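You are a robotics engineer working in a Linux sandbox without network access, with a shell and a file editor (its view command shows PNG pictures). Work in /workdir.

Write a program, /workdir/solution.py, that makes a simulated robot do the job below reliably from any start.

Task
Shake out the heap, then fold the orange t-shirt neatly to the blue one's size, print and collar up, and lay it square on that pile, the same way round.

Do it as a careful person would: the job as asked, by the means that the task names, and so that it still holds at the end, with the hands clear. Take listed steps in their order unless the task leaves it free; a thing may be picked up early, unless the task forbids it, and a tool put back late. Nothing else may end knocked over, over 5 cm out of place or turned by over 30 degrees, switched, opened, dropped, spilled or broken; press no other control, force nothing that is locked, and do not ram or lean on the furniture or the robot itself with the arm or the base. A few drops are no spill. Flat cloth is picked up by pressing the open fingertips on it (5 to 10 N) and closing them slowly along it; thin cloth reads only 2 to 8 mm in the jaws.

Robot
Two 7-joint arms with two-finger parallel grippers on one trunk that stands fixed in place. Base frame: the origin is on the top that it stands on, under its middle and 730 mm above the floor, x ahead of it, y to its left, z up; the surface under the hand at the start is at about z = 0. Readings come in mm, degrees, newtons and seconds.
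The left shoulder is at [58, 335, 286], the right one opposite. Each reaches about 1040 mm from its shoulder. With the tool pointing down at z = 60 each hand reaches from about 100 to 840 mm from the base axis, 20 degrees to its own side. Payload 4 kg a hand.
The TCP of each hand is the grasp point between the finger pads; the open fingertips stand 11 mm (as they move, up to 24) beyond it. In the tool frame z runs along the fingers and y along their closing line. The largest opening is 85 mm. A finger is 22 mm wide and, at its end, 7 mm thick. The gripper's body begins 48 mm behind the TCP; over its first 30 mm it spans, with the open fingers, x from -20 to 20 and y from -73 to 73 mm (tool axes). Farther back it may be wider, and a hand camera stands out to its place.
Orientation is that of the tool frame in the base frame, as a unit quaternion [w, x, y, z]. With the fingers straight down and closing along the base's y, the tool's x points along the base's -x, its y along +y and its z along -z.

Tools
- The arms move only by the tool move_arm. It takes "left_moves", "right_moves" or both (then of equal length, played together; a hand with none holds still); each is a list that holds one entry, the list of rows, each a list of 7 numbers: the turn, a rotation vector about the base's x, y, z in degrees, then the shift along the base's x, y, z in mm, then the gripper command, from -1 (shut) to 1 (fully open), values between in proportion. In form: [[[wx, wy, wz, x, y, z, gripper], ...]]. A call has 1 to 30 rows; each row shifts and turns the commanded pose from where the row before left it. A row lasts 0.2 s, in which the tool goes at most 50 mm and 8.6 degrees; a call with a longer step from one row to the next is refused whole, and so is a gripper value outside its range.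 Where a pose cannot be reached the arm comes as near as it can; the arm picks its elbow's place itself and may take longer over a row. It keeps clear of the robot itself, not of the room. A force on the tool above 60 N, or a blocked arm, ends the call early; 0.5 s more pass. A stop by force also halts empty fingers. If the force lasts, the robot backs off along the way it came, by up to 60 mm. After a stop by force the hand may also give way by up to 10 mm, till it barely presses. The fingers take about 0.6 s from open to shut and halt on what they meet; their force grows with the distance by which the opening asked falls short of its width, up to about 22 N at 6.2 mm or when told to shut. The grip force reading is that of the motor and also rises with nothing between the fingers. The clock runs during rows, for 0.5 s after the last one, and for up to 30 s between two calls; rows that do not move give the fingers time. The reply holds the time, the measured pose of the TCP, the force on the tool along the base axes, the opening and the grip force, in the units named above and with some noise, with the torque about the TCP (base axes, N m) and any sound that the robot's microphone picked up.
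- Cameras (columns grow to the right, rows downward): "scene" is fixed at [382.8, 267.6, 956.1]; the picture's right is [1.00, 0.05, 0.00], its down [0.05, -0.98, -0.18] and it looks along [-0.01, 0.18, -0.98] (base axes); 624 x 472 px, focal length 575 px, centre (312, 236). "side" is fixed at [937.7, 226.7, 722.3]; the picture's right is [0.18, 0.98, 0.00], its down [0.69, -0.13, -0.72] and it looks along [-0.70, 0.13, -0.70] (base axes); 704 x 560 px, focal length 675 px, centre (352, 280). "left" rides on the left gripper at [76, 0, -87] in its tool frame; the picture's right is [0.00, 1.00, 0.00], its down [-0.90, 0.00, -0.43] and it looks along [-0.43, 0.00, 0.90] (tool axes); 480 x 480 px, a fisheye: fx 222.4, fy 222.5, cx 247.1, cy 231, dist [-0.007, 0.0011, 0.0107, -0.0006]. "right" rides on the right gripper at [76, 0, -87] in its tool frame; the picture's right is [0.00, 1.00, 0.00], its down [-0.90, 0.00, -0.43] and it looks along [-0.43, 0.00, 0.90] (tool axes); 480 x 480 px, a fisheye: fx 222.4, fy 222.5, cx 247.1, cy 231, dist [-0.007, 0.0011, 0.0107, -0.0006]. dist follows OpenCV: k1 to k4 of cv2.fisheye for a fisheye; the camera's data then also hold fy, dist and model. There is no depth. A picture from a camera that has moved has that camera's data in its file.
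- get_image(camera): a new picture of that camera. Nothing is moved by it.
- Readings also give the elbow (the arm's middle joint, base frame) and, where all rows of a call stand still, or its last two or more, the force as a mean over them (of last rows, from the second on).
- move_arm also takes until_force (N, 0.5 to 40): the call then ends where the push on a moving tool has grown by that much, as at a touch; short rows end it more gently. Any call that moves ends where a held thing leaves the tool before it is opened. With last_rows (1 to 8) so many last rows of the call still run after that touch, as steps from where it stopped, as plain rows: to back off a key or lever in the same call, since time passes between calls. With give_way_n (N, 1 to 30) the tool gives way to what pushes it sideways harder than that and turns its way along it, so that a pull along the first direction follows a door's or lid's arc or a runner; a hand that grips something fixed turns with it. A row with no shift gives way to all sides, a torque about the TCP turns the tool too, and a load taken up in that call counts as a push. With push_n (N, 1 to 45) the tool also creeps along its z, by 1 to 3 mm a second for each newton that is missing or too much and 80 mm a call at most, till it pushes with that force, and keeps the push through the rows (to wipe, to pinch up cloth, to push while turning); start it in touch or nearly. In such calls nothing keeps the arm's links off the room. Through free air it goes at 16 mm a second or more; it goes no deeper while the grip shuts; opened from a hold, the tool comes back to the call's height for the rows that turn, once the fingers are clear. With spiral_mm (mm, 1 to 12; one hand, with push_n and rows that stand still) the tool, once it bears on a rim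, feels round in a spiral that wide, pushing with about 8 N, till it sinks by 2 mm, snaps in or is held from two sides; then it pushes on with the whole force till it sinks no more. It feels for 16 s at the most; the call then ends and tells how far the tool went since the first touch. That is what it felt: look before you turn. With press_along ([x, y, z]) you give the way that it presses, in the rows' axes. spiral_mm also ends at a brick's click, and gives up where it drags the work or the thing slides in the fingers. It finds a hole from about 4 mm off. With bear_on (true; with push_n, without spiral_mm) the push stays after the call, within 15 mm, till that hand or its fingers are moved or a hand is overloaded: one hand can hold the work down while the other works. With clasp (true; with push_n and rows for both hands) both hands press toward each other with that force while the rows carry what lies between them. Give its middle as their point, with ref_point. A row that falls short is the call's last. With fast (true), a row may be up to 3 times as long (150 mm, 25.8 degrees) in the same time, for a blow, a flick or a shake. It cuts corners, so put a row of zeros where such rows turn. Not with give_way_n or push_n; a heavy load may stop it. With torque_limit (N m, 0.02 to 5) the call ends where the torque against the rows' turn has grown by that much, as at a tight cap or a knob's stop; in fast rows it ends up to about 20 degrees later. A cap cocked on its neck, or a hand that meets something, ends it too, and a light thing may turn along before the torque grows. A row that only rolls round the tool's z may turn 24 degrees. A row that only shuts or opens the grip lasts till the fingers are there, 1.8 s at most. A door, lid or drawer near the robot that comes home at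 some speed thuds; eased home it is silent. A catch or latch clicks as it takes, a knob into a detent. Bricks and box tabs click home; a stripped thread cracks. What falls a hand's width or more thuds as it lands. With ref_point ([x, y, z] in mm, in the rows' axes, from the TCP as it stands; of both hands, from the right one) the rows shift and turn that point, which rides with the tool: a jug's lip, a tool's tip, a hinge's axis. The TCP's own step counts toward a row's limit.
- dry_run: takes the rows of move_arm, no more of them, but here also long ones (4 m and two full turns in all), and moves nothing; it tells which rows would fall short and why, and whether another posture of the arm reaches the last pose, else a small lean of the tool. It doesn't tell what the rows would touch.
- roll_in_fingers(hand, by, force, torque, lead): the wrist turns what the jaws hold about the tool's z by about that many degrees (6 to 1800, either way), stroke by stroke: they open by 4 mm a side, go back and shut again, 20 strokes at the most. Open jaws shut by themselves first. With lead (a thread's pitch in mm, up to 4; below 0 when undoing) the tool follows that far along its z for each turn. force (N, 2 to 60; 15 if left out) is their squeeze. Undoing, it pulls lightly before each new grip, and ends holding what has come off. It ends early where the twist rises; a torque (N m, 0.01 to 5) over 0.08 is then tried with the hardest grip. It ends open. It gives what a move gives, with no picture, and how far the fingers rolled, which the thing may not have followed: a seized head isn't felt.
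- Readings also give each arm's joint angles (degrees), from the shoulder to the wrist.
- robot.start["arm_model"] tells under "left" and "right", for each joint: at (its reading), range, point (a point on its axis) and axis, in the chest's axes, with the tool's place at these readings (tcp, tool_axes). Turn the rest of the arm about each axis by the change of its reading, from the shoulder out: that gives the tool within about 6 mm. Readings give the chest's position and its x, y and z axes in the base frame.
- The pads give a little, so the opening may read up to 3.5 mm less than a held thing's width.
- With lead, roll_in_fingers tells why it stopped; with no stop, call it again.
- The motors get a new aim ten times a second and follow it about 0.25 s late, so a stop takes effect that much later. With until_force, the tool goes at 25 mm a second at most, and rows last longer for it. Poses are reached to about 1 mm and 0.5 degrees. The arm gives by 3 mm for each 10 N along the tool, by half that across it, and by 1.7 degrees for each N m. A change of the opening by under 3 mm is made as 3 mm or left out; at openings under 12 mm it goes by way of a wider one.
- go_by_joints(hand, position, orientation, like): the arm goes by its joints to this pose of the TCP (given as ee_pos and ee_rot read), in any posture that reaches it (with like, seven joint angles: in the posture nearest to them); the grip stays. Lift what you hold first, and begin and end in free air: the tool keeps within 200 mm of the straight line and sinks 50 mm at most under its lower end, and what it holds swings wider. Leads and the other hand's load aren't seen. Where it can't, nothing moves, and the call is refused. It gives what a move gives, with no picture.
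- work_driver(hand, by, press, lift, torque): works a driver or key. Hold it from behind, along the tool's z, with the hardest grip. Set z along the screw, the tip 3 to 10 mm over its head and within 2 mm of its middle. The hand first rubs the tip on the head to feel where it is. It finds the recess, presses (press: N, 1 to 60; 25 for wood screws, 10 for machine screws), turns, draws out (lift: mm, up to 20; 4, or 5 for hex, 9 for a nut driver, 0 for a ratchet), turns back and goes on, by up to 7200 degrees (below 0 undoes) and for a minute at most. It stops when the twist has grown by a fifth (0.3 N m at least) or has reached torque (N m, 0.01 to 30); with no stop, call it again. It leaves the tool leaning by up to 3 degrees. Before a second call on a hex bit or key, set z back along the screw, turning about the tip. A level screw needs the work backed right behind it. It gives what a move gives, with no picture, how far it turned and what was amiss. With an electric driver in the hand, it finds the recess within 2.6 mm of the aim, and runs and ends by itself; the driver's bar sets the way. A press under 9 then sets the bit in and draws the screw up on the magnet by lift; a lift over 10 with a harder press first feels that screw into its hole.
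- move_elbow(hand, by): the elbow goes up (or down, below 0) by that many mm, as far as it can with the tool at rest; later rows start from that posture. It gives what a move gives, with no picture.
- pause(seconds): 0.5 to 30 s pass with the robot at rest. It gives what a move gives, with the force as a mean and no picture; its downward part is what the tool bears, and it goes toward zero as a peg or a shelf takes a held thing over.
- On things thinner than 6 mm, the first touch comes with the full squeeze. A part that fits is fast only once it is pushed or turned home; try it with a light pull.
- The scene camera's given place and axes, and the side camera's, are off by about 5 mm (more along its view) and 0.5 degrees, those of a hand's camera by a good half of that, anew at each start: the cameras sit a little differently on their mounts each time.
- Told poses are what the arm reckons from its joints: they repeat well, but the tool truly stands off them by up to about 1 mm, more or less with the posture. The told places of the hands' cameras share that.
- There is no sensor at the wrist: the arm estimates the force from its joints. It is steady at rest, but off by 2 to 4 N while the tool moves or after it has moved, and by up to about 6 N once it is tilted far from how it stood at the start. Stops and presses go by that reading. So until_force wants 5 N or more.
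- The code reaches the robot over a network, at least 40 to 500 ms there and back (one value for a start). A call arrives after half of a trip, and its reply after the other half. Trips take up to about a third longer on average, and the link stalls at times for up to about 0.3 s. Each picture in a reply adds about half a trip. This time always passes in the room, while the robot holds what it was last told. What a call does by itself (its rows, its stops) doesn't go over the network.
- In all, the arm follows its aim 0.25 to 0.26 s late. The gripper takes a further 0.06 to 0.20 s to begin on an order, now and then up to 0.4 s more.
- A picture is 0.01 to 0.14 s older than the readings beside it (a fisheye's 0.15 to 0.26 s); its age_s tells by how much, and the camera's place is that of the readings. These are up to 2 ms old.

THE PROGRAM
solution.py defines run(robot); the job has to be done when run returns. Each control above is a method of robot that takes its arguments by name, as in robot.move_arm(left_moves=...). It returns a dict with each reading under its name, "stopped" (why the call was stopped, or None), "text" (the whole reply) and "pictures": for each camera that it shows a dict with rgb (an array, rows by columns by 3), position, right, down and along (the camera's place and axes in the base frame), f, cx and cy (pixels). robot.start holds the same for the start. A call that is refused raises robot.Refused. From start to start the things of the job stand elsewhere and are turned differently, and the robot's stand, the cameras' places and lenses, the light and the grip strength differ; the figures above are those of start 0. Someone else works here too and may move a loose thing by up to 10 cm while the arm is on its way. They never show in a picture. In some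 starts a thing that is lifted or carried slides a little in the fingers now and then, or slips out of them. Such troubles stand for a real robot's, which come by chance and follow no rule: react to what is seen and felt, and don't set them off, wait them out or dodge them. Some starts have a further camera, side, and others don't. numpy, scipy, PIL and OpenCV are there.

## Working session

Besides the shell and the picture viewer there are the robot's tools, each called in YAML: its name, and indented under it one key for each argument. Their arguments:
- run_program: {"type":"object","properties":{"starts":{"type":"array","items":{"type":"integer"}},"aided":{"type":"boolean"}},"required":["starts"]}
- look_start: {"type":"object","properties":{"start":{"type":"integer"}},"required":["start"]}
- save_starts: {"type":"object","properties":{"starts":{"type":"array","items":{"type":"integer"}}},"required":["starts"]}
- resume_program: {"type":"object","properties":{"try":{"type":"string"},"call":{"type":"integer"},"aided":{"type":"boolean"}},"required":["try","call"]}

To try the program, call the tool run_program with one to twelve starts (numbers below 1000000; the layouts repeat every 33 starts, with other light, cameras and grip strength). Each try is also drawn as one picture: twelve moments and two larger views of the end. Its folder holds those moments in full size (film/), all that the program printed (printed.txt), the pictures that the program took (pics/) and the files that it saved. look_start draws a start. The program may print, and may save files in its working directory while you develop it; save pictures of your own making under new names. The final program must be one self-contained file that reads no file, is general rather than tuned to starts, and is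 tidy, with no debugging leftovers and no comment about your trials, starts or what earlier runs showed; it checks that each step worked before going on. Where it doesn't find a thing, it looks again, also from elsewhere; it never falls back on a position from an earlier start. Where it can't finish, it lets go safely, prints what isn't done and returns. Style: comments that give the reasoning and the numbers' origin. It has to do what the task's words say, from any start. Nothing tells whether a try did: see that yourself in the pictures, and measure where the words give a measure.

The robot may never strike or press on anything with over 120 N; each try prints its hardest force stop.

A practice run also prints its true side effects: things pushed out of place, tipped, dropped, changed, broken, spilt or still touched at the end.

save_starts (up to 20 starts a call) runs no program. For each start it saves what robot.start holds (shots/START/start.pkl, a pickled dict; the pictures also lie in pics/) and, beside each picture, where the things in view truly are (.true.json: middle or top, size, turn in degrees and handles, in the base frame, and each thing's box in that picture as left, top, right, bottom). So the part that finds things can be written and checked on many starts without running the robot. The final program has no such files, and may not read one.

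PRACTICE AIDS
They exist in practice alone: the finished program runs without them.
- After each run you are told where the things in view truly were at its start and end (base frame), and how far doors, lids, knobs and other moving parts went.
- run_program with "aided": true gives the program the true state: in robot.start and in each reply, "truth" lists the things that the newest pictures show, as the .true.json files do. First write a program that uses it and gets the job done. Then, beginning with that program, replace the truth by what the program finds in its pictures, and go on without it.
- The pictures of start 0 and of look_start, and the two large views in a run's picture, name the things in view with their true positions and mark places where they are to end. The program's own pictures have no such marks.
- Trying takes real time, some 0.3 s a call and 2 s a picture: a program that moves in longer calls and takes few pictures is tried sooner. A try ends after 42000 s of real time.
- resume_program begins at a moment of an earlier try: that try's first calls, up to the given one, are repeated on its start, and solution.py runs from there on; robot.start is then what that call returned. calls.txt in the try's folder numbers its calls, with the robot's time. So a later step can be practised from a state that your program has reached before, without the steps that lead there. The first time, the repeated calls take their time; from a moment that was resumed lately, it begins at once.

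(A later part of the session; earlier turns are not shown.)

View /workdir/dev/m.png

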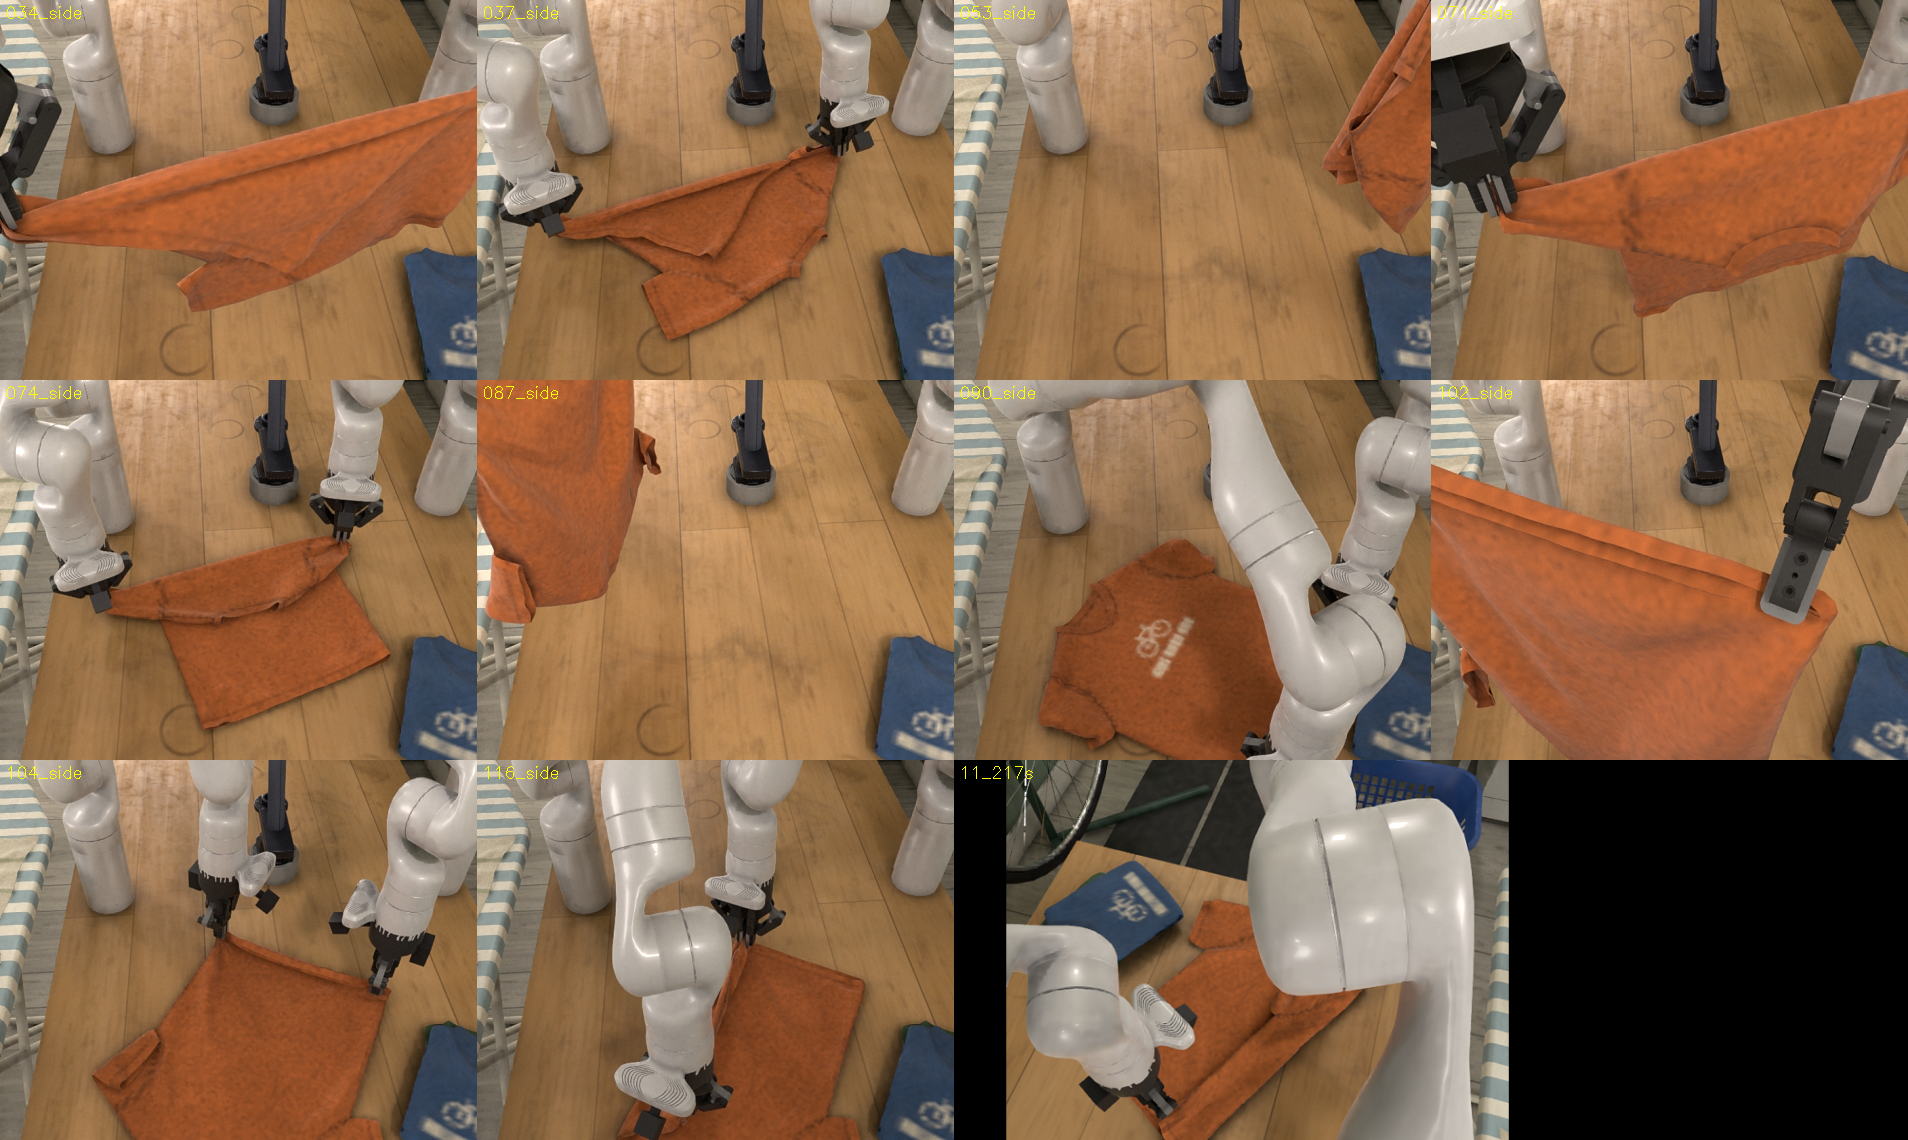

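```bash
cd /workdir && ls && wc -l src/*.py && cat src/a_geometry.py src/b_vision.py
```

```text
build.sh
dev
pics
runs
shots
solution.py
src
start0
  153 src/a_geometry.py
  193 src/b_vision.py
  272 src/c_arms.py
  109 src/d_scene.py
  120 src/e_tracks.py
  295 src/f_job.py
 1142 total
"""Shake out a t-shirt, fold it to the size of the folded ones and lay it on their pile.

The shirt is only ever gripped while it lies on the table, and each step is
chosen from what the two hand cameras see there:

  heap             lift it by a tip, shake it and trail it out: its far end is a corner
  two far corners  stretch it between the hands, shake it, lay it down: the hem lies open
  hem              take both its corners and lay the shirt flat, print down
  flat shirt       fold both sides in, then the hem up
  packet           take it by the fold and lay it on the pile, which turns the print up

Lengths are in mm, angles in degrees and forces in N, all in the base frame.
"""
import itertools

import cv2
import numpy as np
from scipy import ndimage
from scipy.spatial import cKDTree
from scipy.spatial.transform import Rotation

HANDS = ("left", "right")


class Setback(Exception):
    """A step did not work; the hands let go and the job goes on from what is seen."""


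class Stuck(Exception):
    """The job cannot be finished."""


# ---------------------------------------------------------------- plane geometry

def length(v):
    return np.linalg.norm(v, axis=-1)


def unit(v):
    return v / (length(v)[..., None] + 1e-9)


def dot(a, b):
    return np.sum(a * b, axis=-1)


def bearing(v):
    return np.degrees(np.arctan2(v[..., 1], v[..., 0]))


def toward(angle):
    return np.stack([np.cos(np.radians(angle)), np.sin(np.radians(angle))], -1)


def right_of(v):
    return np.stack([v[..., 1], -v[..., 0]], -1)


def wrap(angle, period=360):
    return (angle + period / 2) % period - period / 2


def placed(points, origin, axis):
    """Points given as (across, along) in a frame at origin whose 'along' is axis."""
    points = np.asarray(points, float)
    return origin + points[..., :1] * right_of(axis) + points[..., 1:] * axis


def local(points, origin, axis):
    """The inverse of placed()."""
    return np.stack([dot(points - origin, right_of(axis)), dot(points - origin, axis)], -1)


def resampled(polygon, step):
    """Evenly spaced points along a closed polygon."""
    ring = np.vstack([polygon, polygon[:1]]).astype(float)
    way = np.r_[0, np.cumsum(length(np.diff(ring, axis=0)))]
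    at = np.arange(0, way[-1], step)
    return np.column_stack([np.interp(at, way, ring[:, k]) for k in (0, 1)])


def covering(polygon, step=50):
    """Points on and in a polygon."""
    polygon = np.asarray(polygon, np.float32)
    grid = itertools.product(*(np.arange(low, high, step, dtype=float) for low, high in zip(polygon.min(0), polygon.max(0))))
    return np.vstack([polygon, resampled(polygon, step), *(p for p in grid if cv2.pointPolygonTest(polygon, p, False) > 0)])


def excess(value, limit, scale):
    """A cost that is zero up to the limit and 1 at one scale beyond it."""
    return (np.maximum(value - limit, 0) / scale) ** 2


# ---------------------------------------------------------------- maps of the table

# Maps cover what the arms reach, in cells of about one hand camera pixel.
CELL = 2.0
MAP_CORNER = np.array([-200.0, -950.0])
MAP_XY = MAP_CORNER + CELL * np.stack(np.meshgrid(np.arange(620), np.arange(950)), -1)


def lookup(grid, points):
    cells = np.rint((points - MAP_CORNER) / CELL).astype(int)
    return grid[cells[..., 1].clip(0, grid.shape[0] - 1), cells[..., 0].clip(0, grid.shape[1] - 1)]


def filled(polygon):
    mask = np.zeros(MAP_XY.shape[:2], np.uint8)
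    cv2.fillPoly(mask, [np.rint((polygon - MAP_CORNER) / CELL).astype(np.int32)], 1)
    return mask > 0


def depth_inside(mask):
    """Distance from the mask's border, negative outside it."""
    inner, outer = (cv2.distanceTransform(m.astype(np.uint8), cv2.DIST_L2, 5) for m in (mask, ~mask))
    return CELL * np.clip(np.where(mask, inner - 0.5, 0.5 - outer), -1000, 1000)


def disc(diameter):
    cells = int(diameter / CELL) | 1
    return cv2.getStructuringElement(cv2.MORPH_ELLIPSE, (cells, cells))


def opened(mask, diameter):
    return cv2.morphologyEx(mask.astype(np.uint8), cv2.MORPH_OPEN, disc(diameter)) > 0


def closed(mask, diameter):
    return cv2.morphologyEx(mask.astype(np.uint8), cv2.MORPH_CLOSE, disc(diameter)) > 0


def area(mask):
    return mask.sum() * CELL ** 2


def main_patch(mask, within):
    """The connected patch that covers most of 'within', with its holes filled."""
    labels, _ = ndimage.label(mask)
    counts = np.bincount(labels[within & mask], minlength=1)
    if not counts.any():
        return np.zeros_like(mask)
    return ndimage.binary_fill_holes(labels == counts.argmax())


def outline(mask):
    rings, _ = cv2.findContours(mask.astype(np.uint8), cv2.RETR_EXTERNAL, cv2.CHAIN_APPROX_NONE)
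    return MAP_CORNER + CELL * max(rings, key=cv2.contourArea)[:, 0]


def hull(points):
    return cv2.convexHull(points.astype(np.float32))[:, 0].astype(float)


# ---------------------------------------------------------------- seeing

class View:
    """A hand camera's picture, sorted by colour and laid onto level planes."""

    def __init__(self, picture, obstacles=()):
        self.camera, self.pixels = picture, {}
        rgb = cv2.GaussianBlur(np.asarray(picture["rgb"], np.float32), (0, 0), 0.8) + 3
        # Colour ratios don't change with shade; taken against the wood's, nor with the light.
        red = np.log(rgb[..., 0] / rgb[..., 1])
        warm = np.log(rgb[..., 0] / rgb[..., 2])
        rows, columns = np.indices(red.shape)
        # The lens's circle, without the part that shows the hand's own fingers.
        clear = np.hypot(columns - picture["cx"], rows - picture["cy"]) < 1.06 * picture["f"]
        clear &= rows - picture["cy"] < np.where(np.abs(columns - picture["cx"]) < 125, 15, 60)
        clear = clear.astype(np.uint8)
        for *centre, radius in obstacles:
            rim, ahead = self.project(centre + radius * unit(np.array(list(itertools.product((-1, 0, 1), repeat=3)))))
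            if ahead.any():
                cv2.fillConvexPoly(clear, np.rint(hull(rim)).astype(np.int32), 0)
        woody = (clear > 0) & (red > 0.12) & (red < 0.46) & (warm - red > 0.24)
        wood_red, wood_warm = (np.median(red[woody]), np.median(warm[woody])) if woody.sum() > 2000 else (0.28, 0.75)
        red, warm = red - wood_red, warm - wood_warm
        # Against the wood the shirt is 0.35 redder, the floor 0.5 and the blue shirt 1.2 colder.
        self.layers = {"clear": clear - 0.5, "orange": red - 0.17, "blue": -0.68 - warm,
                       "wood": np.minimum(0.11 - np.abs(red - 0.02), 0.24 - np.abs(warm))}

    def project(self, points):
        """Pixels of points in the fisheye picture, and whether they lie in its field."""
        camera = self.camera
        ray = points - np.asarray(camera["position"])
        x, y, z = (ray @ np.asarray(camera[axis]) for axis in ("right", "down", "along"))
        off_axis = np.hypot(x, y) + 1e-9
        angle = np.arctan2(off_axis, z)
        scale = angle * np.polyval([*camera["dist"][::-1], 1], np.minimum(angle, 1.3) ** 2) / off_axis
        return np.stack([camera["cx"] + camera["f"] * scale * x, camera["cy"] + camera["fy"] * scale * y], -1), angle < 1.3

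    def laid(self, z, *images):
        if z not in self.pixels:
            self.pixels[z] = self.project(np.dstack([MAP_XY, np.full(MAP_XY.shape[:2], z)]))[0].astype(np.float32)
        return [cv2.remap(image.astype(np.float32), self.pixels[z], None, cv2.INTER_LINEAR, borderValue=-1)
                for image in images]

    def shows(self, colour, z):
        """Maps of where the plane at height z has that colour, and of where it is seen at all."""
        score, clear = self.laid(z, self.layers[colour], self.layers["clear"])
        return (score > 0) & (clear > 0), clear > 0


def agreed(views, colour, z, within):
    """The patch of that colour at height z on which the views agree.

    Their borders are averaged where they differ by no more than the cameras'
    mounting error (4 mm each). A larger difference is the parallax of something
    higher, and there the innermost border is the true one.
    """
    depths = []
    for view in views:
        mask, seen = view.shows(colour, z)
        patch = closed(main_patch(closed(opened(mask, 6), 10), within), 26)
        patch = ndimage.binary_fill_holes(patch)
        depth = np.where(patch, depth_inside(patch | ~seen), depth_inside(patch))
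        depths.append(np.ma.array(depth, mask=~(seen | patch)))
    depths = np.ma.stack(depths)
    return main_patch(np.minimum(depths.mean(0), depths.min(0) + 4).filled(-1) > 0, within)


def print_on(views, colour, z, patch):
    """The print is what lacks the cloth's colour well inside its outline."""
    inner = depth_inside(patch) > 14
    return max((inner & seen & ~mask for mask, seen in (view.shows(colour, z) for view in views)), key=area)


def seen_whole(views, z, patch):
    seen = np.any([view.shows("clear", z)[1] for view in views], 0)
    return (lookup(depth_inside(seen), outline(patch)) > 5).mean() > 0.95


class Box:
    """The rectangle of a folded shirt; its axis points from the fold to the collar."""

    def __init__(self, mask, collar_way):
        self.mask = mask
        rim = outline(mask)
        sides = toward(cv2.minAreaRect(rim.astype(np.float32))[2] + np.arange(0, 360, 90))
        self.axis = sides[np.argmax(sides @ collar_way)]
        self.centre = MAP_XY[mask].mean(0)
        # The two long sides give the direction better than the rounded corners do.
        for _ in range(3):
            s, t = local(rim, self.centre, self.axis).T
            middle = np.abs(t) < 0.32 * np.ptp(t)
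            (slope_a, left), (slope_b, right) = (np.polyfit(t[middle & side], s[middle & side], 1) for side in (s < 0, s > 0))
            fold = np.median(t[(t < 0) & (np.abs(s) < 0.4 * (right - left))])
            collar = np.percentile(t, 97)
            self.centre = placed([(left + right) / 2, (fold + collar) / 2], self.centre, self.axis)
            self.axis = unit(placed([(slope_a + slope_b) / 2, 1], 0, self.axis))
        self.size = np.array([right - left, collar - fold]) + CELL
        self.sticks_out = (np.abs(local(rim, self.centre, self.axis)) - self.size / 2).max()
        self.fullness = area(mask) / self.size.prod()

    def point(self, across, along):
        """A point in shares of the size, from -0.5 to 0.5."""
        return placed(self.size * (across, along), self.centre, self.axis)

    def corners(self):
        return np.array([self.point(*share) for share in ((-.5, -.5), (.5, -.5), (.5, .5), (-.5, .5))])


# The pile is two folded shirts of 21 mm each.
PILE_TOP = 42.0


def find_folded(views, colour, z, mask):
    """A folded shirt that shows its print, which lies in the half away from the collar."""
    if area(mask) < 150 ** 2 or not seen_whole(views, z, mask):
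        return None
    convex = filled(hull(outline(mask)))
    marks = print_on(views, colour, z, convex)
    if not 500 < area(marks) < 12000:  # the whole print covers about 6000 mm2
        return None
    box = Box(convex, unit(MAP_XY[convex].mean(0) - MAP_XY[marks].mean(0)))
    return box if 0.85 < box.fullness < 1.1 else None


# Half the outline of the shirt lying flat, as (across, along) from the middle of its hem,
# measured in the hand cameras' pictures.
HEM_CORNER, ARMPIT, CUFF_LOW, CUFF_TOP = (157, 0), (157, 272), (222, 258), (262, 352)
SHOULDER, COLLAR_END, NAPE = (157, 402), (62, 430), (0, 418)
HALF_SHIRT = np.array([HEM_CORNER, ARMPIT, CUFF_LOW, CUFF_TOP, SHOULDER, COLLAR_END], float)
SHIRT = np.vstack([HALF_SHIRT, [NAPE], HALF_SHIRT[::-1] * (-1, 1)])
SHIRT_RIM = resampled(SHIRT, 8)
SHIRT_LENGTH = COLLAR_END[1]


def matched(origin, axis, tree, weights=1.0, rounds=15):
    """Move the shirt's outline rigidly onto the nearest points of a seen outline."""
    for reach in np.geomspace(40, 8, rounds):
        distance, nearest = tree.query(placed(SHIRT_RIM, origin, axis))
        trust = weights / (1 + (distance / reach) ** 2)
        model_mean, seen_mean = (np.average(p, 0, trust) for p in (SHIRT_RIM, tree.data[nearest]))
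        model, seen = SHIRT_RIM - model_mean, tree.data[nearest] - seen_mean
        axis = unit(trust @ (model[:, 1:] * seen - model[:, :1] * right_of(seen)))
        origin = seen_mean - placed(model_mean, 0, axis)
    return origin, axis


class Cloth:
    """What is seen of the orange shirt."""

    def __init__(self, views, mask, z):
        self.mask = mask
        self.rim = resampled(outline(mask), 3)
        self.tree = cKDTree(self.rim)
        self.depth = depth_inside(mask)
        self.centre = MAP_XY[mask].mean(0)
        self.print_up = area(print_on(views, "orange", z, mask)) > 300
        middle = SHIRT_RIM.mean(0)
        fits = [matched(self.centre - placed(middle, 0, axis), axis, self.tree) for axis in toward(np.arange(0, 360, 30))]
        shapes = [filled(placed(SHIRT, *fit)) for fit in fits]
        overlaps = [(shape & mask).sum() / (shape | mask).sum() for shape in shapes]
        self.overlap = max(overlaps)
        self.origin, self.axis = fits[np.argmax(overlaps)]

    def spot(self, point):
        """Where a point of the flat shirt lies, going by the outline round it."""
        weights = np.exp(-0.5 * (length(SHIRT_RIM - point) / 55) ** 2)
        return placed(point, *matched(self.origin, self.axis, self.tree, weights))

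    def tips(self):
        """Corners of the outline, their outward directions and the share of cloth round them."""
        corners = cv2.approxPolyDP(hull(self.rim).astype(np.float32), 6, True)[:, 0].astype(float)
        cells = MAP_XY[self.mask]
        near = [cells[length(cells - corner) < 45] for corner in corners]
        outward = unit(corners - [part.mean(0) for part in near])
        bluntness = np.array([len(part) for part in near]) * CELL ** 2 / (np.pi * 45 ** 2)
        return corners, outward, bluntness

    def hems(self):
        """Straight edges of the hem's length between two square corners, as (corners, inward)."""
        corners, _, _ = self.tips()
        found = []
        for a, b in itertools.permutations(corners, 2):
            half, middle, inward = length(b - a) / 2, (a + b) / 2, -right_of(unit(b - a))
            if not 0.86 < half / HEM_CORNER[0] < 1.08 or lookup(self.depth, middle + 40 * inward) < 15:
                continue
            edge = [(s, 0) for s in np.linspace(-half, half, 12)]
            sides = [(s, t) for s in (-half, half) for t in (15, 30, 45, 60, 75, 90)]
            error = np.sqrt(np.mean(lookup(self.depth, placed(edge + sides, middle, inward)) ** 2))
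            if error < 14:
                found.append((error, np.array([a, b]), inward))
        return [hem[1:] for hem in sorted(found, key=lambda hem: hem[0])]
```

```bash
cd /workdir && cat src/c_arms.py src/d_scene.py
```

```text
# ---------------------------------------------------------------- a model of the arms

# From robot.start["arm_model"]; the shut fingertips stand 24 mm beyond the TCP.
SHOULDERS = np.array([[60.0, 330.0, 286.0], [60.0, -330.0, 286.0]])
UPPER_ARM, FOREARM, TIP = 421.0, 314.0, 24.3
WRIST_TO_TIP = 309.5 + TIP
# The elbow's range keeps the wrist 243 to 735 mm from the shoulder, and the wrist bends
# by 117 degrees at most; these leave a margin.
NEAREST, FARTHEST, MOST_BEND = 275.0, 712.0, 104.0

# A pose is 7 numbers: the place of the shut fingertips, the bearing of the tool's x
# (the camera's side), the lean of the fingers from straight down as a vector, the opening.
XY, XYZ, Z, HEADING, LEAN, WIDTH = slice(0, 2), slice(0, 3), 2, 3, slice(4, 6), 6
UPRIGHT = np.zeros(2)


def pose(xy, z, heading, lean=UPRIGHT, width=0.0):
    xy = np.asarray(xy, float)
    parts = xy[..., 0], xy[..., 1], z, heading, lean[..., 0], lean[..., 1], width
    return np.stack(np.broadcast_arrays(*parts), -1)


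def altered(q, z=None, width=None, shift=UPRIGHT):
    return pose(q[..., XY] + shift, q[..., Z] if z is None else z, q[..., HEADING], q[..., LEAN],
                q[..., WIDTH] if width is None else width)


def track(*poses):
    """One hand's poses in a row; leading axes number alternatives."""
    return np.stack(np.broadcast_arrays(*poses), -2)


# Open jaws stand this wide: enough to gather a grip of cloth, and slim beside the other hand.
JAWS = 45.0
# An idle hand waits ahead of its own shoulder and outward, higher than the hands start.
PARKED = np.array([pose((390, 520), 350, 30, width=JAWS), pose((390, -520), 350, -30, width=JAWS)])


def orientation(q):
    flat = q.reshape(-1, 7)
    lean = Rotation.from_rotvec(np.c_[right_of(flat[:, LEAN]), np.zeros(len(flat))], degrees=True)
    return lean * Rotation.from_euler("xz", np.c_[np.full(len(flat), 180), flat[:, HEADING]], degrees=True)


def finger_axis(q):
    tilt = np.radians(length(q[..., LEAN]))[..., None]
    return np.concatenate([unit(q[..., LEAN]) * np.sin(tilt), -np.cos(tilt)], -1)


def azimuth(hand, xy):
    return bearing(xy - SHOULDERS[hand, XY])


def angle_between(a, b):
    return np.degrees(np.arccos(dot(unit(a), unit(b)).clip(-1, 1)))


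def raised_elbow(hand, wrist):
    line = wrist - SHOULDERS[hand]
    span = length(line).clip(150, UPPER_ARM + FOREARM - 1)[..., None]
    line = unit(line)
    along = (span ** 2 + UPPER_ARM ** 2 - FOREARM ** 2) / (2 * span)
    up = unit([0, 0, 1] - line * line[..., 2:])
    return SHOULDERS[hand] + along * line + np.sqrt(UPPER_ARM ** 2 - along ** 2) * up


def within_reach(hand, q):
    """The pose with the fingers leant just so far that elbow and wrist stay in their ranges."""
    q = q.copy()
    outward = unit(q[..., XY] - SHOULDERS[hand, XY])
    for _ in range(8):
        fingers = finger_axis(q)
        wrist = q[..., XYZ] - WRIST_TO_TIP * fingers
        span = length(wrist - SHOULDERS[hand])
        bend = angle_between(wrist - raised_elbow(hand, wrist), fingers)
        more = np.degrees((span - span.clip(NEAREST, FARTHEST)) / WRIST_TO_TIP) + 0.6 * np.maximum(bend - MOST_BEND, 0)
        q[..., LEAN] += outward * more.clip(-12, 12)[..., None]
    return q


def posture(hand, q):
    """Tool axes, wrist and elbow of an arm that holds its elbow up."""
    axes = orientation(q).as_matrix().reshape(q.shape[:-1] + (3, 3))
    wrist = q[..., XYZ] - WRIST_TO_TIP * axes[..., 2]
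    return axes, wrist, raised_elbow(hand, wrist)


# An arm as a chain of balls: upper arm, elbow, forearm, wrist, gripper, fingers, two cameras.
BALL_RADII = np.array([55, 55, 55, 65, 50, 50, 58, 48, 48, 50, 38, 15, 28, 35])
HAND_BALLS = slice(7, None)
# The two arms' columns and the camera post between them.
FIXED_BALLS = np.array([[x, y, z, 50] for x, y, _ in SHOULDERS for z in range(30, 300, 64)]
                       + [[0, 0, 30, 48]] + [[0, 0, z, 28] for z in range(90, 900, 60)], float)


def balls(hand, axes, wrist, elbow):
    shoulder, x, z = SHOULDERS[hand], axes[..., 0], axes[..., 2]
    return np.stack([shoulder + (elbow - shoulder) * k for k in (0.25, 0.5, 0.75, 1)]
                    + [elbow + (wrist - elbow) * k for k in (1 / 3, 2 / 3)]
                    + [wrist + z * d for d in (0, 80, 160, 235, 280, 320)]
                    + [wrist + 222 * z + 76 * x, wrist + 150 * z - 50 * x], -2)


def gap(a, radii_a, b, radii_b):
    squared = dot(a, a)[..., :, None] + dot(b, b)[..., None, :] - 2 * a @ np.swapaxes(b, -1, -2)
    return (np.sqrt(np.maximum(squared, 0)) - radii_a[:, None] - radii_b).min((-1, -2))


def strain(plans):
    """How awkward plans [..., hand, step, pose] are: under 1 is easy, over 10 unlikely to work."""
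    between = [plans[..., :-1, :] + np.diff(plans, axis=-2) * k for k in (1 / 3, 2 / 3)]
    plans = np.concatenate([plans] + between, -2)
    cost, bodies = 0, []
    for hand in (0, 1):
        asked = plans[..., hand, :, :]
        q = within_reach(hand, asked)
        axes, wrist, elbow = posture(hand, q)
        body = balls(hand, axes, wrist, elbow)
        span = length(wrist - SHOULDERS[hand])
        bend = angle_between(wrist - elbow, axes[..., 2])
        hinge = np.cross(axes[..., 2], wrist - elbow)
        roll = q[..., HEADING] - azimuth(hand, q[..., XY])
        roll += wrap(np.degrees(np.arctan2(-dot(hinge, axes[..., 0]), dot(hinge, axes[..., 1]))) - roll)
        # Leant along their closing line, open fingers don't both reach the table.
        forced = q[..., LEAN] - asked[..., LEAN]
        uneven = np.abs(dot(forced, axes[..., XY, 1])) * (q[..., Z] < 12) * (q[..., WIDTH] > 35)
        cost = (cost + excess(span, FARTHEST + 3, 5) + excess(-span, 3 - NEAREST, 8)
                + excess(bend, MOST_BEND + 1, 3) + excess(-bend, -22, 14)  # a straight wrist is singular
                + excess(np.abs(roll), 145, 9) + excess(np.abs(roll), 60, 300)  # joint 7: end at 175
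                + excess(length(forced), 0, 35) + excess(uneven, 0, 1.5)
                + excess(-gap(body[..., 3:, :], BALL_RADII[3:], FIXED_BALLS[:, XYZ], FIXED_BALLS[:, 3]), -45, 13)
                + excess(-gap(body[..., HAND_BALLS, :], BALL_RADII[HAND_BALLS], body[..., :3, :], BALL_RADII[:3]), -30, 13))
        bodies.append(body)
    cost = cost + excess(-gap(bodies[0], BALL_RADII, bodies[1], BALL_RADII), -70, 17)
    return 0.7 * cost.max(-1) + 0.3 * cost.mean(-1)


def both(hand, own, other):
    """Plans from the track of one hand and that of the other."""
    pair = np.broadcast_arrays(own, other)
    return np.stack(pair[::-1] if hand else pair, -3)


def wrist_choices(plans, free):
    """The jaws work the same half a turn on: plans with the two mildest rolls of each free hand."""
    choices = plans[None]
    for hand in free:
        roll = plans[..., hand, :, HEADING] - azimuth(hand, plans[..., hand, :, XY])
        middle = (roll.max(-1) + roll.min(-1))[..., None] / 2
        mild = wrap(middle, 180)
        first, second = choices.copy(), choices.copy()
        first[..., hand, :, HEADING] += mild - middle
        second[..., hand, :, HEADING] += mild - middle - np.copysign(180, mild)
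        choices = np.concatenate([first, second])
    return choices


def easiest(plans, free=(0, 1), extra=0.0, start=None):
    """The best of plans [alternative, hand, step, pose], its number and its cost."""
    choices = whole = wrist_choices(plans, free)
    if start is not None:
        whole = np.concatenate([np.broadcast_to(start[:, None], choices.shape[:-2] + (1, 7)), choices], -2)
    cost = np.array([strain(c) for c in whole]) + extra
    roll, number = np.unravel_index(cost.argmin(), cost.shape)
    return choices[roll, number], number, cost[roll, number]


# ---------------------------------------------------------------- moving

TRAVEL = 85  # mm a row for empty hands in free air


class Arms:
    """Turns poses into rows and keeps track of what was last commanded."""

    def __init__(self, robot):
        self.robot = robot
        self.reading = robot.start
        self.aim = np.array([self.measured(hand) for hand in (0, 1)])

    def read(self, hand, name):
        return np.array(self.reading[f"{HANDS[hand]}_{name}"], float)

    def joint_sense(self, hand):
        """The arms are mirrored: joints 1 and 7 of the left one count clockwise."""
        return 1 if hand else -1

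    def measured(self, hand):
        turn = Rotation.from_quat(np.roll(self.read(hand, "ee_rot"), -1))
        axis = turn.apply([0, 0, 1])
        tip = self.read(hand, "ee_pos") + TIP * axis
        lean = unit(axis[XY]) * angle_between(axis, np.array([0, 0, -1.0]))
        upright = Rotation.from_rotvec([*right_of(-lean), 0], degrees=True) * turn
        about = azimuth(hand, tip[XY]) + self.joint_sense(hand) * self.read(hand, "joint angles")[6]
        heading = about + wrap(bearing(upright.apply([1, 0, 0])) - about)
        return pose(tip[XY], tip[Z], heading, lean, min(self.read(hand, "opening"), 85.0))

    def body(self, hand):
        axes, wrist, _ = posture(hand, self.measured(hand))
        return balls(hand, axes, wrist, self.read(hand, "elbow"))

    def holds(self, hand):
        """Empty jaws shut to 0.0 mm; a single layer of the shirt reads over 1 mm."""
        return self.aim[hand, WIDTH] == 0 and self.read(hand, "opening") > 0.6

    def steps(self, start, goal, stride, turn):
        """Poses [step, hand] from start to goal, at most a stride and a turn apart."""
        def at(shares):
            line = start + (goal - start) * shares[:, None, None]
            return np.stack([within_reach(hand, line[:, hand]) for hand in (0, 1)], 1)

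        shares = np.linspace(0, 1, 61)
        change = np.diff(at(shares), axis=0)
        swing = np.hypot(change[..., HEADING], length(change[..., LEAN]))
        effort = np.r_[0, np.cumsum(np.maximum(length(change[..., XYZ]) / stride, swing / turn).max(1) + 1e-9)]
        count = max(1, int(np.ceil(effort[-1] - 1e-3)))
        return at(np.interp(np.linspace(0, effort[-1], count + 1)[1:], effort, shares))

    def follow(self, plan, stride=48, fast=False, **options):
        """Move through plan [hand, step, pose]; stride is in mm a row, one value or one a step."""
        poses = [self.aim]
        goals = np.swapaxes(plan, 0, 1)
        for start, goal, pace in zip([self.aim, *goals], goals, np.broadcast_to(stride, len(goals))):
            poses.extend(self.steps(start, goal, pace, 13 if fast else 7.8))
        rows, ends = [], []
        for before, after in zip(poses, poses[1:]):
            turn = (orientation(after) * orientation(before).inv()).as_rotvec(degrees=True)
            shift = (after - before)[:, XYZ] - TIP * (finger_axis(after) - finger_axis(before))
            size = max(length(turn).max() / 8.5, length(shift).max() / 49.5) / (3 if fast else 1)
            parts = int(size) + 1
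            grip = 5 * np.rint(after[:, WIDTH] / 5) / 42.5 - 1  # the jaws don't follow steps under 3 mm
            rows += [np.c_[turn / parts, shift / parts, grip]] * parts
            ends += [before + (after - before) * (k + 1) / parts for k in range(parts)]
        for first in range(0, len(rows), 30):
            part = np.array(rows[first:first + 30])
            self.reading = self.robot.move_arm(left_moves=[part[:, 0].tolist()], right_moves=[part[:, 1].tolist()],
                                               fast=fast, **options)
            self.aim = ends[first + len(part) - 1].copy()
            # A pressed hand gives 3 mm for 10 N, so 20 mm off means that the rows weren't played.
            missed = max(length(self.measured(hand)[XYZ] - self.aim[hand, XYZ]) for hand in (0, 1)) > 20
            if self.reading["stopped"] or missed or "out of reach" in self.reading["text"]:
                for hand in (0, 1):
                    self.aim[hand, :WIDTH] = self.measured(hand)[:WIDTH]
                if self.reading["stopped"] or missed or first + 30 < len(rows):
                    return False
        return True

    def must_follow(self, plan, stride=48, fast=False):
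        if not self.follow(plan, stride, fast):
            raise Setback(f"a move ended early ({self.reading['stopped'] or 'out of reach'})")

    def raise_elbow(self, hand):
        """Rolling the wrist makes the elbow drift sideways; put it back where strain() expects it."""
        q = self.aim[hand]
        axes, wrist, elbow = posture(hand, q)
        joints = self.read(hand, "joint angles")
        if length(self.read(hand, "elbow") - elbow) < 45 and max(abs(joints[2]), abs(joints[4]) - 30) < 45:
            return
        ahead = azimuth(hand, wrist[XY])
        upper, sense = elbow - SHOULDERS[hand], self.joint_sense(hand)
        like = [sense * ahead, np.degrees(np.arctan2(upper[XY] @ toward(ahead), upper[Z])), 0,
                angle_between(upper, wrist - elbow), 0, angle_between(wrist - elbow, axes[:, 2]),
                sense * (q[HEADING] - ahead)]
        try:
            self.reading = self.robot.go_by_joints(
                hand=HANDS[hand], position=(q[XYZ] - TIP * axes[:, 2]).tolist(),
                orientation=np.roll(orientation(q).as_quat()[0], 1).tolist(), like=[float(a) for a in like])
        except self.robot.Refused:
            return
        self.aim[hand, :WIDTH] = self.measured(hand)[:WIDTH]


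# ---------------------------------------------------------------- knowing the table

# From this height a hand camera takes in the whole flat shirt, at 2 mm a pixel.
EYE_HEIGHT = 490.0
# The middle of what both arms reach, then places round it to look at for what is missing.
MIDDLE = np.array([380.0, 0.0])
ELSEWHERE = np.array([MIDDLE, (400, 400), (450, -350), (650, 0), (200, 0)])
CLOTH_EDGE = 4.0  # the height of the shirt's outline where it lies on the table


class Scene:
    """What the hand cameras have shown so far of the table and the pile."""

    def __init__(self, robot, arms):
        self.robot, self.arms = robot, arms
        self.votes = np.zeros(MAP_XY.shape[:2], int)
        self.table = self.blue = np.zeros(MAP_XY.shape[:2], bool)
        self.room = self.pile = None

    def photograph(self, hands):
        bodies = [np.c_[self.arms.body(hand), BALL_RADII + 10] for hand in (0, 1)]
        views = []
        for hand in hands:
            picture = self.robot.get_image(camera=HANDS[hand])["pictures"][HANDS[hand]]
            views.append(View(picture, np.vstack([bodies[1 - hand], bodies[hand][:2], FIXED_BALLS])))
        bare = False
        for view in views:
            wood, seen = view.shows("wood", 0)
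            self.votes += 2 * wood.astype(int) - (seen & ~view.shows("orange", 0)[0])
            bare = bare | wood
        # The table top is convex, so the hull of its wood also spans what lies on it.
        wood = main_patch(opened(self.votes > 0, 24), length(MAP_XY - MIDDLE) < 400)
        if wood.any():
            self.table = filled(hull(outline(wood)))
        blue = agreed(views, "blue", PILE_TOP - 6, self.table)  # its round edge is widest under the top
        self.blue = blue | opened(self.blue & ~bare, 30)
        self.pile = find_folded(views, "blue", PILE_TOP - 6, blue)
        # Cloth may lap over the table's edge or the pile a little, but never over the robot's columns.
        columns = np.min([length(MAP_XY - ball[XY]) - ball[3] for ball in FIXED_BALLS if ball[Z] < 50], 0)
        self.room = np.minimum(depth_inside(self.table & ~self.blue), 4 * (columns - 20))
        return views

    def look(self, target, hands=(0, 1)):
        """Photograph a place from as nearly above it as the arms allow."""
        offsets = np.vstack([[0, 0], *(radius * toward(np.arange(0, 360, 30)) for radius in (150, 280))])
        lean = -unit(offsets) * np.degrees(np.arctan(length(offsets) / EYE_HEIGHT))[:, None]
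        stands, slants = [q[None] for q in self.arms.aim], [np.zeros(1)] * 2
        for hand in hands:
            q = pose(target + offsets, EYE_HEIGHT, azimuth(hand, target + offsets), lean, JAWS)
            q[:, XYZ] += orientation(q).apply([-76, 0, 87 + TIP])  # from the camera to the fingertips
            stands[hand], slants[hand] = q, (length(offsets) / 280) ** 2
        plans = both(0, stands[0][:, None, None], stands[1][None, :, None]).reshape(-1, 2, 1, 7)
        plan, _, _ = easiest(plans, (), np.add.outer(*slants).ravel(), self.arms.aim)
        self.arms.follow(plan, TRAVEL, fast=True)
        for hand in hands:
            self.arms.raise_elbow(hand)
        return self.photograph(hands)

    def survey(self):
        """Map the table round the robot; returns roughly where the orange shirt lies."""
        views = self.photograph((0, 1))
        views += self.look(MIDDLE)
        masks = [agreed([view], "orange", CLOTH_EDGE, self.table) for view in views]
        mask = max(masks, key=area)
        return MAP_XY[mask].mean(0) if mask.any() else MIDDLE

    def find_orange(self, near, z):
        """Views that show the whole orange shirt, and its patch."""
        for target in [near, *ELSEWHERE]:
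            for _ in range(2):
                views = self.look(target)
                mask = agreed(views, "orange", z, self.table)
                if area(mask) < 80 ** 2:
                    break
                if seen_whole(views, z, mask):
                    return views, mask
                target = MAP_XY[mask].mean(0)
        raise Stuck("the orange t-shirt is nowhere to be seen on the table")

    def find_cloth(self, near):
        return Cloth(*self.find_orange(near, CLOTH_EDGE), CLOTH_EDGE)

    def find_pile(self):
        for target in [MIDDLE, *ELSEWHERE]:
            self.look(0.8 * MAP_XY[self.blue].mean(0) + 0.2 * target if self.blue.any() else target)
            if self.pile:
                return self.pile
        raise Stuck("the folded blue t-shirt is nowhere to be seen")

    def crowding(self, points, margin=20):
        """A cost for points [..., point, xy] that come close to the table's edge or to a thing on it."""
        return excess(margin - lookup(self.room, points), 0, 8).max(-1)

    def sites(self, shape, count, margin=20):
        """The roomiest places for a shape near the arms' middle, as origins, axes and costs."""
        grid = MIDDLE + np.array(list(itertools.product(range(-180, 241, 15), range(-270, 271, 15))))
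        found = []
        for axis in toward(np.arange(0, 360, 15)):
            origins = grid - placed(np.mean(shape, 0), 0, axis)
            cost = self.crowding(placed(shape, origins[:, None], axis), margin) + (length(grid - MIDDLE) / 400) ** 2
            for _ in range(count):
                best = cost.argmin()
                found.append([*origins[best], *axis, cost[best]])
                cost[length(grid - grid[best]) < 28] = np.inf
        found = np.array(found)
        found = found[found[:, 4] < found[:, 4].min() + 30]
        return found[:, :2], found[:, 2:4], found[:, 4]
```

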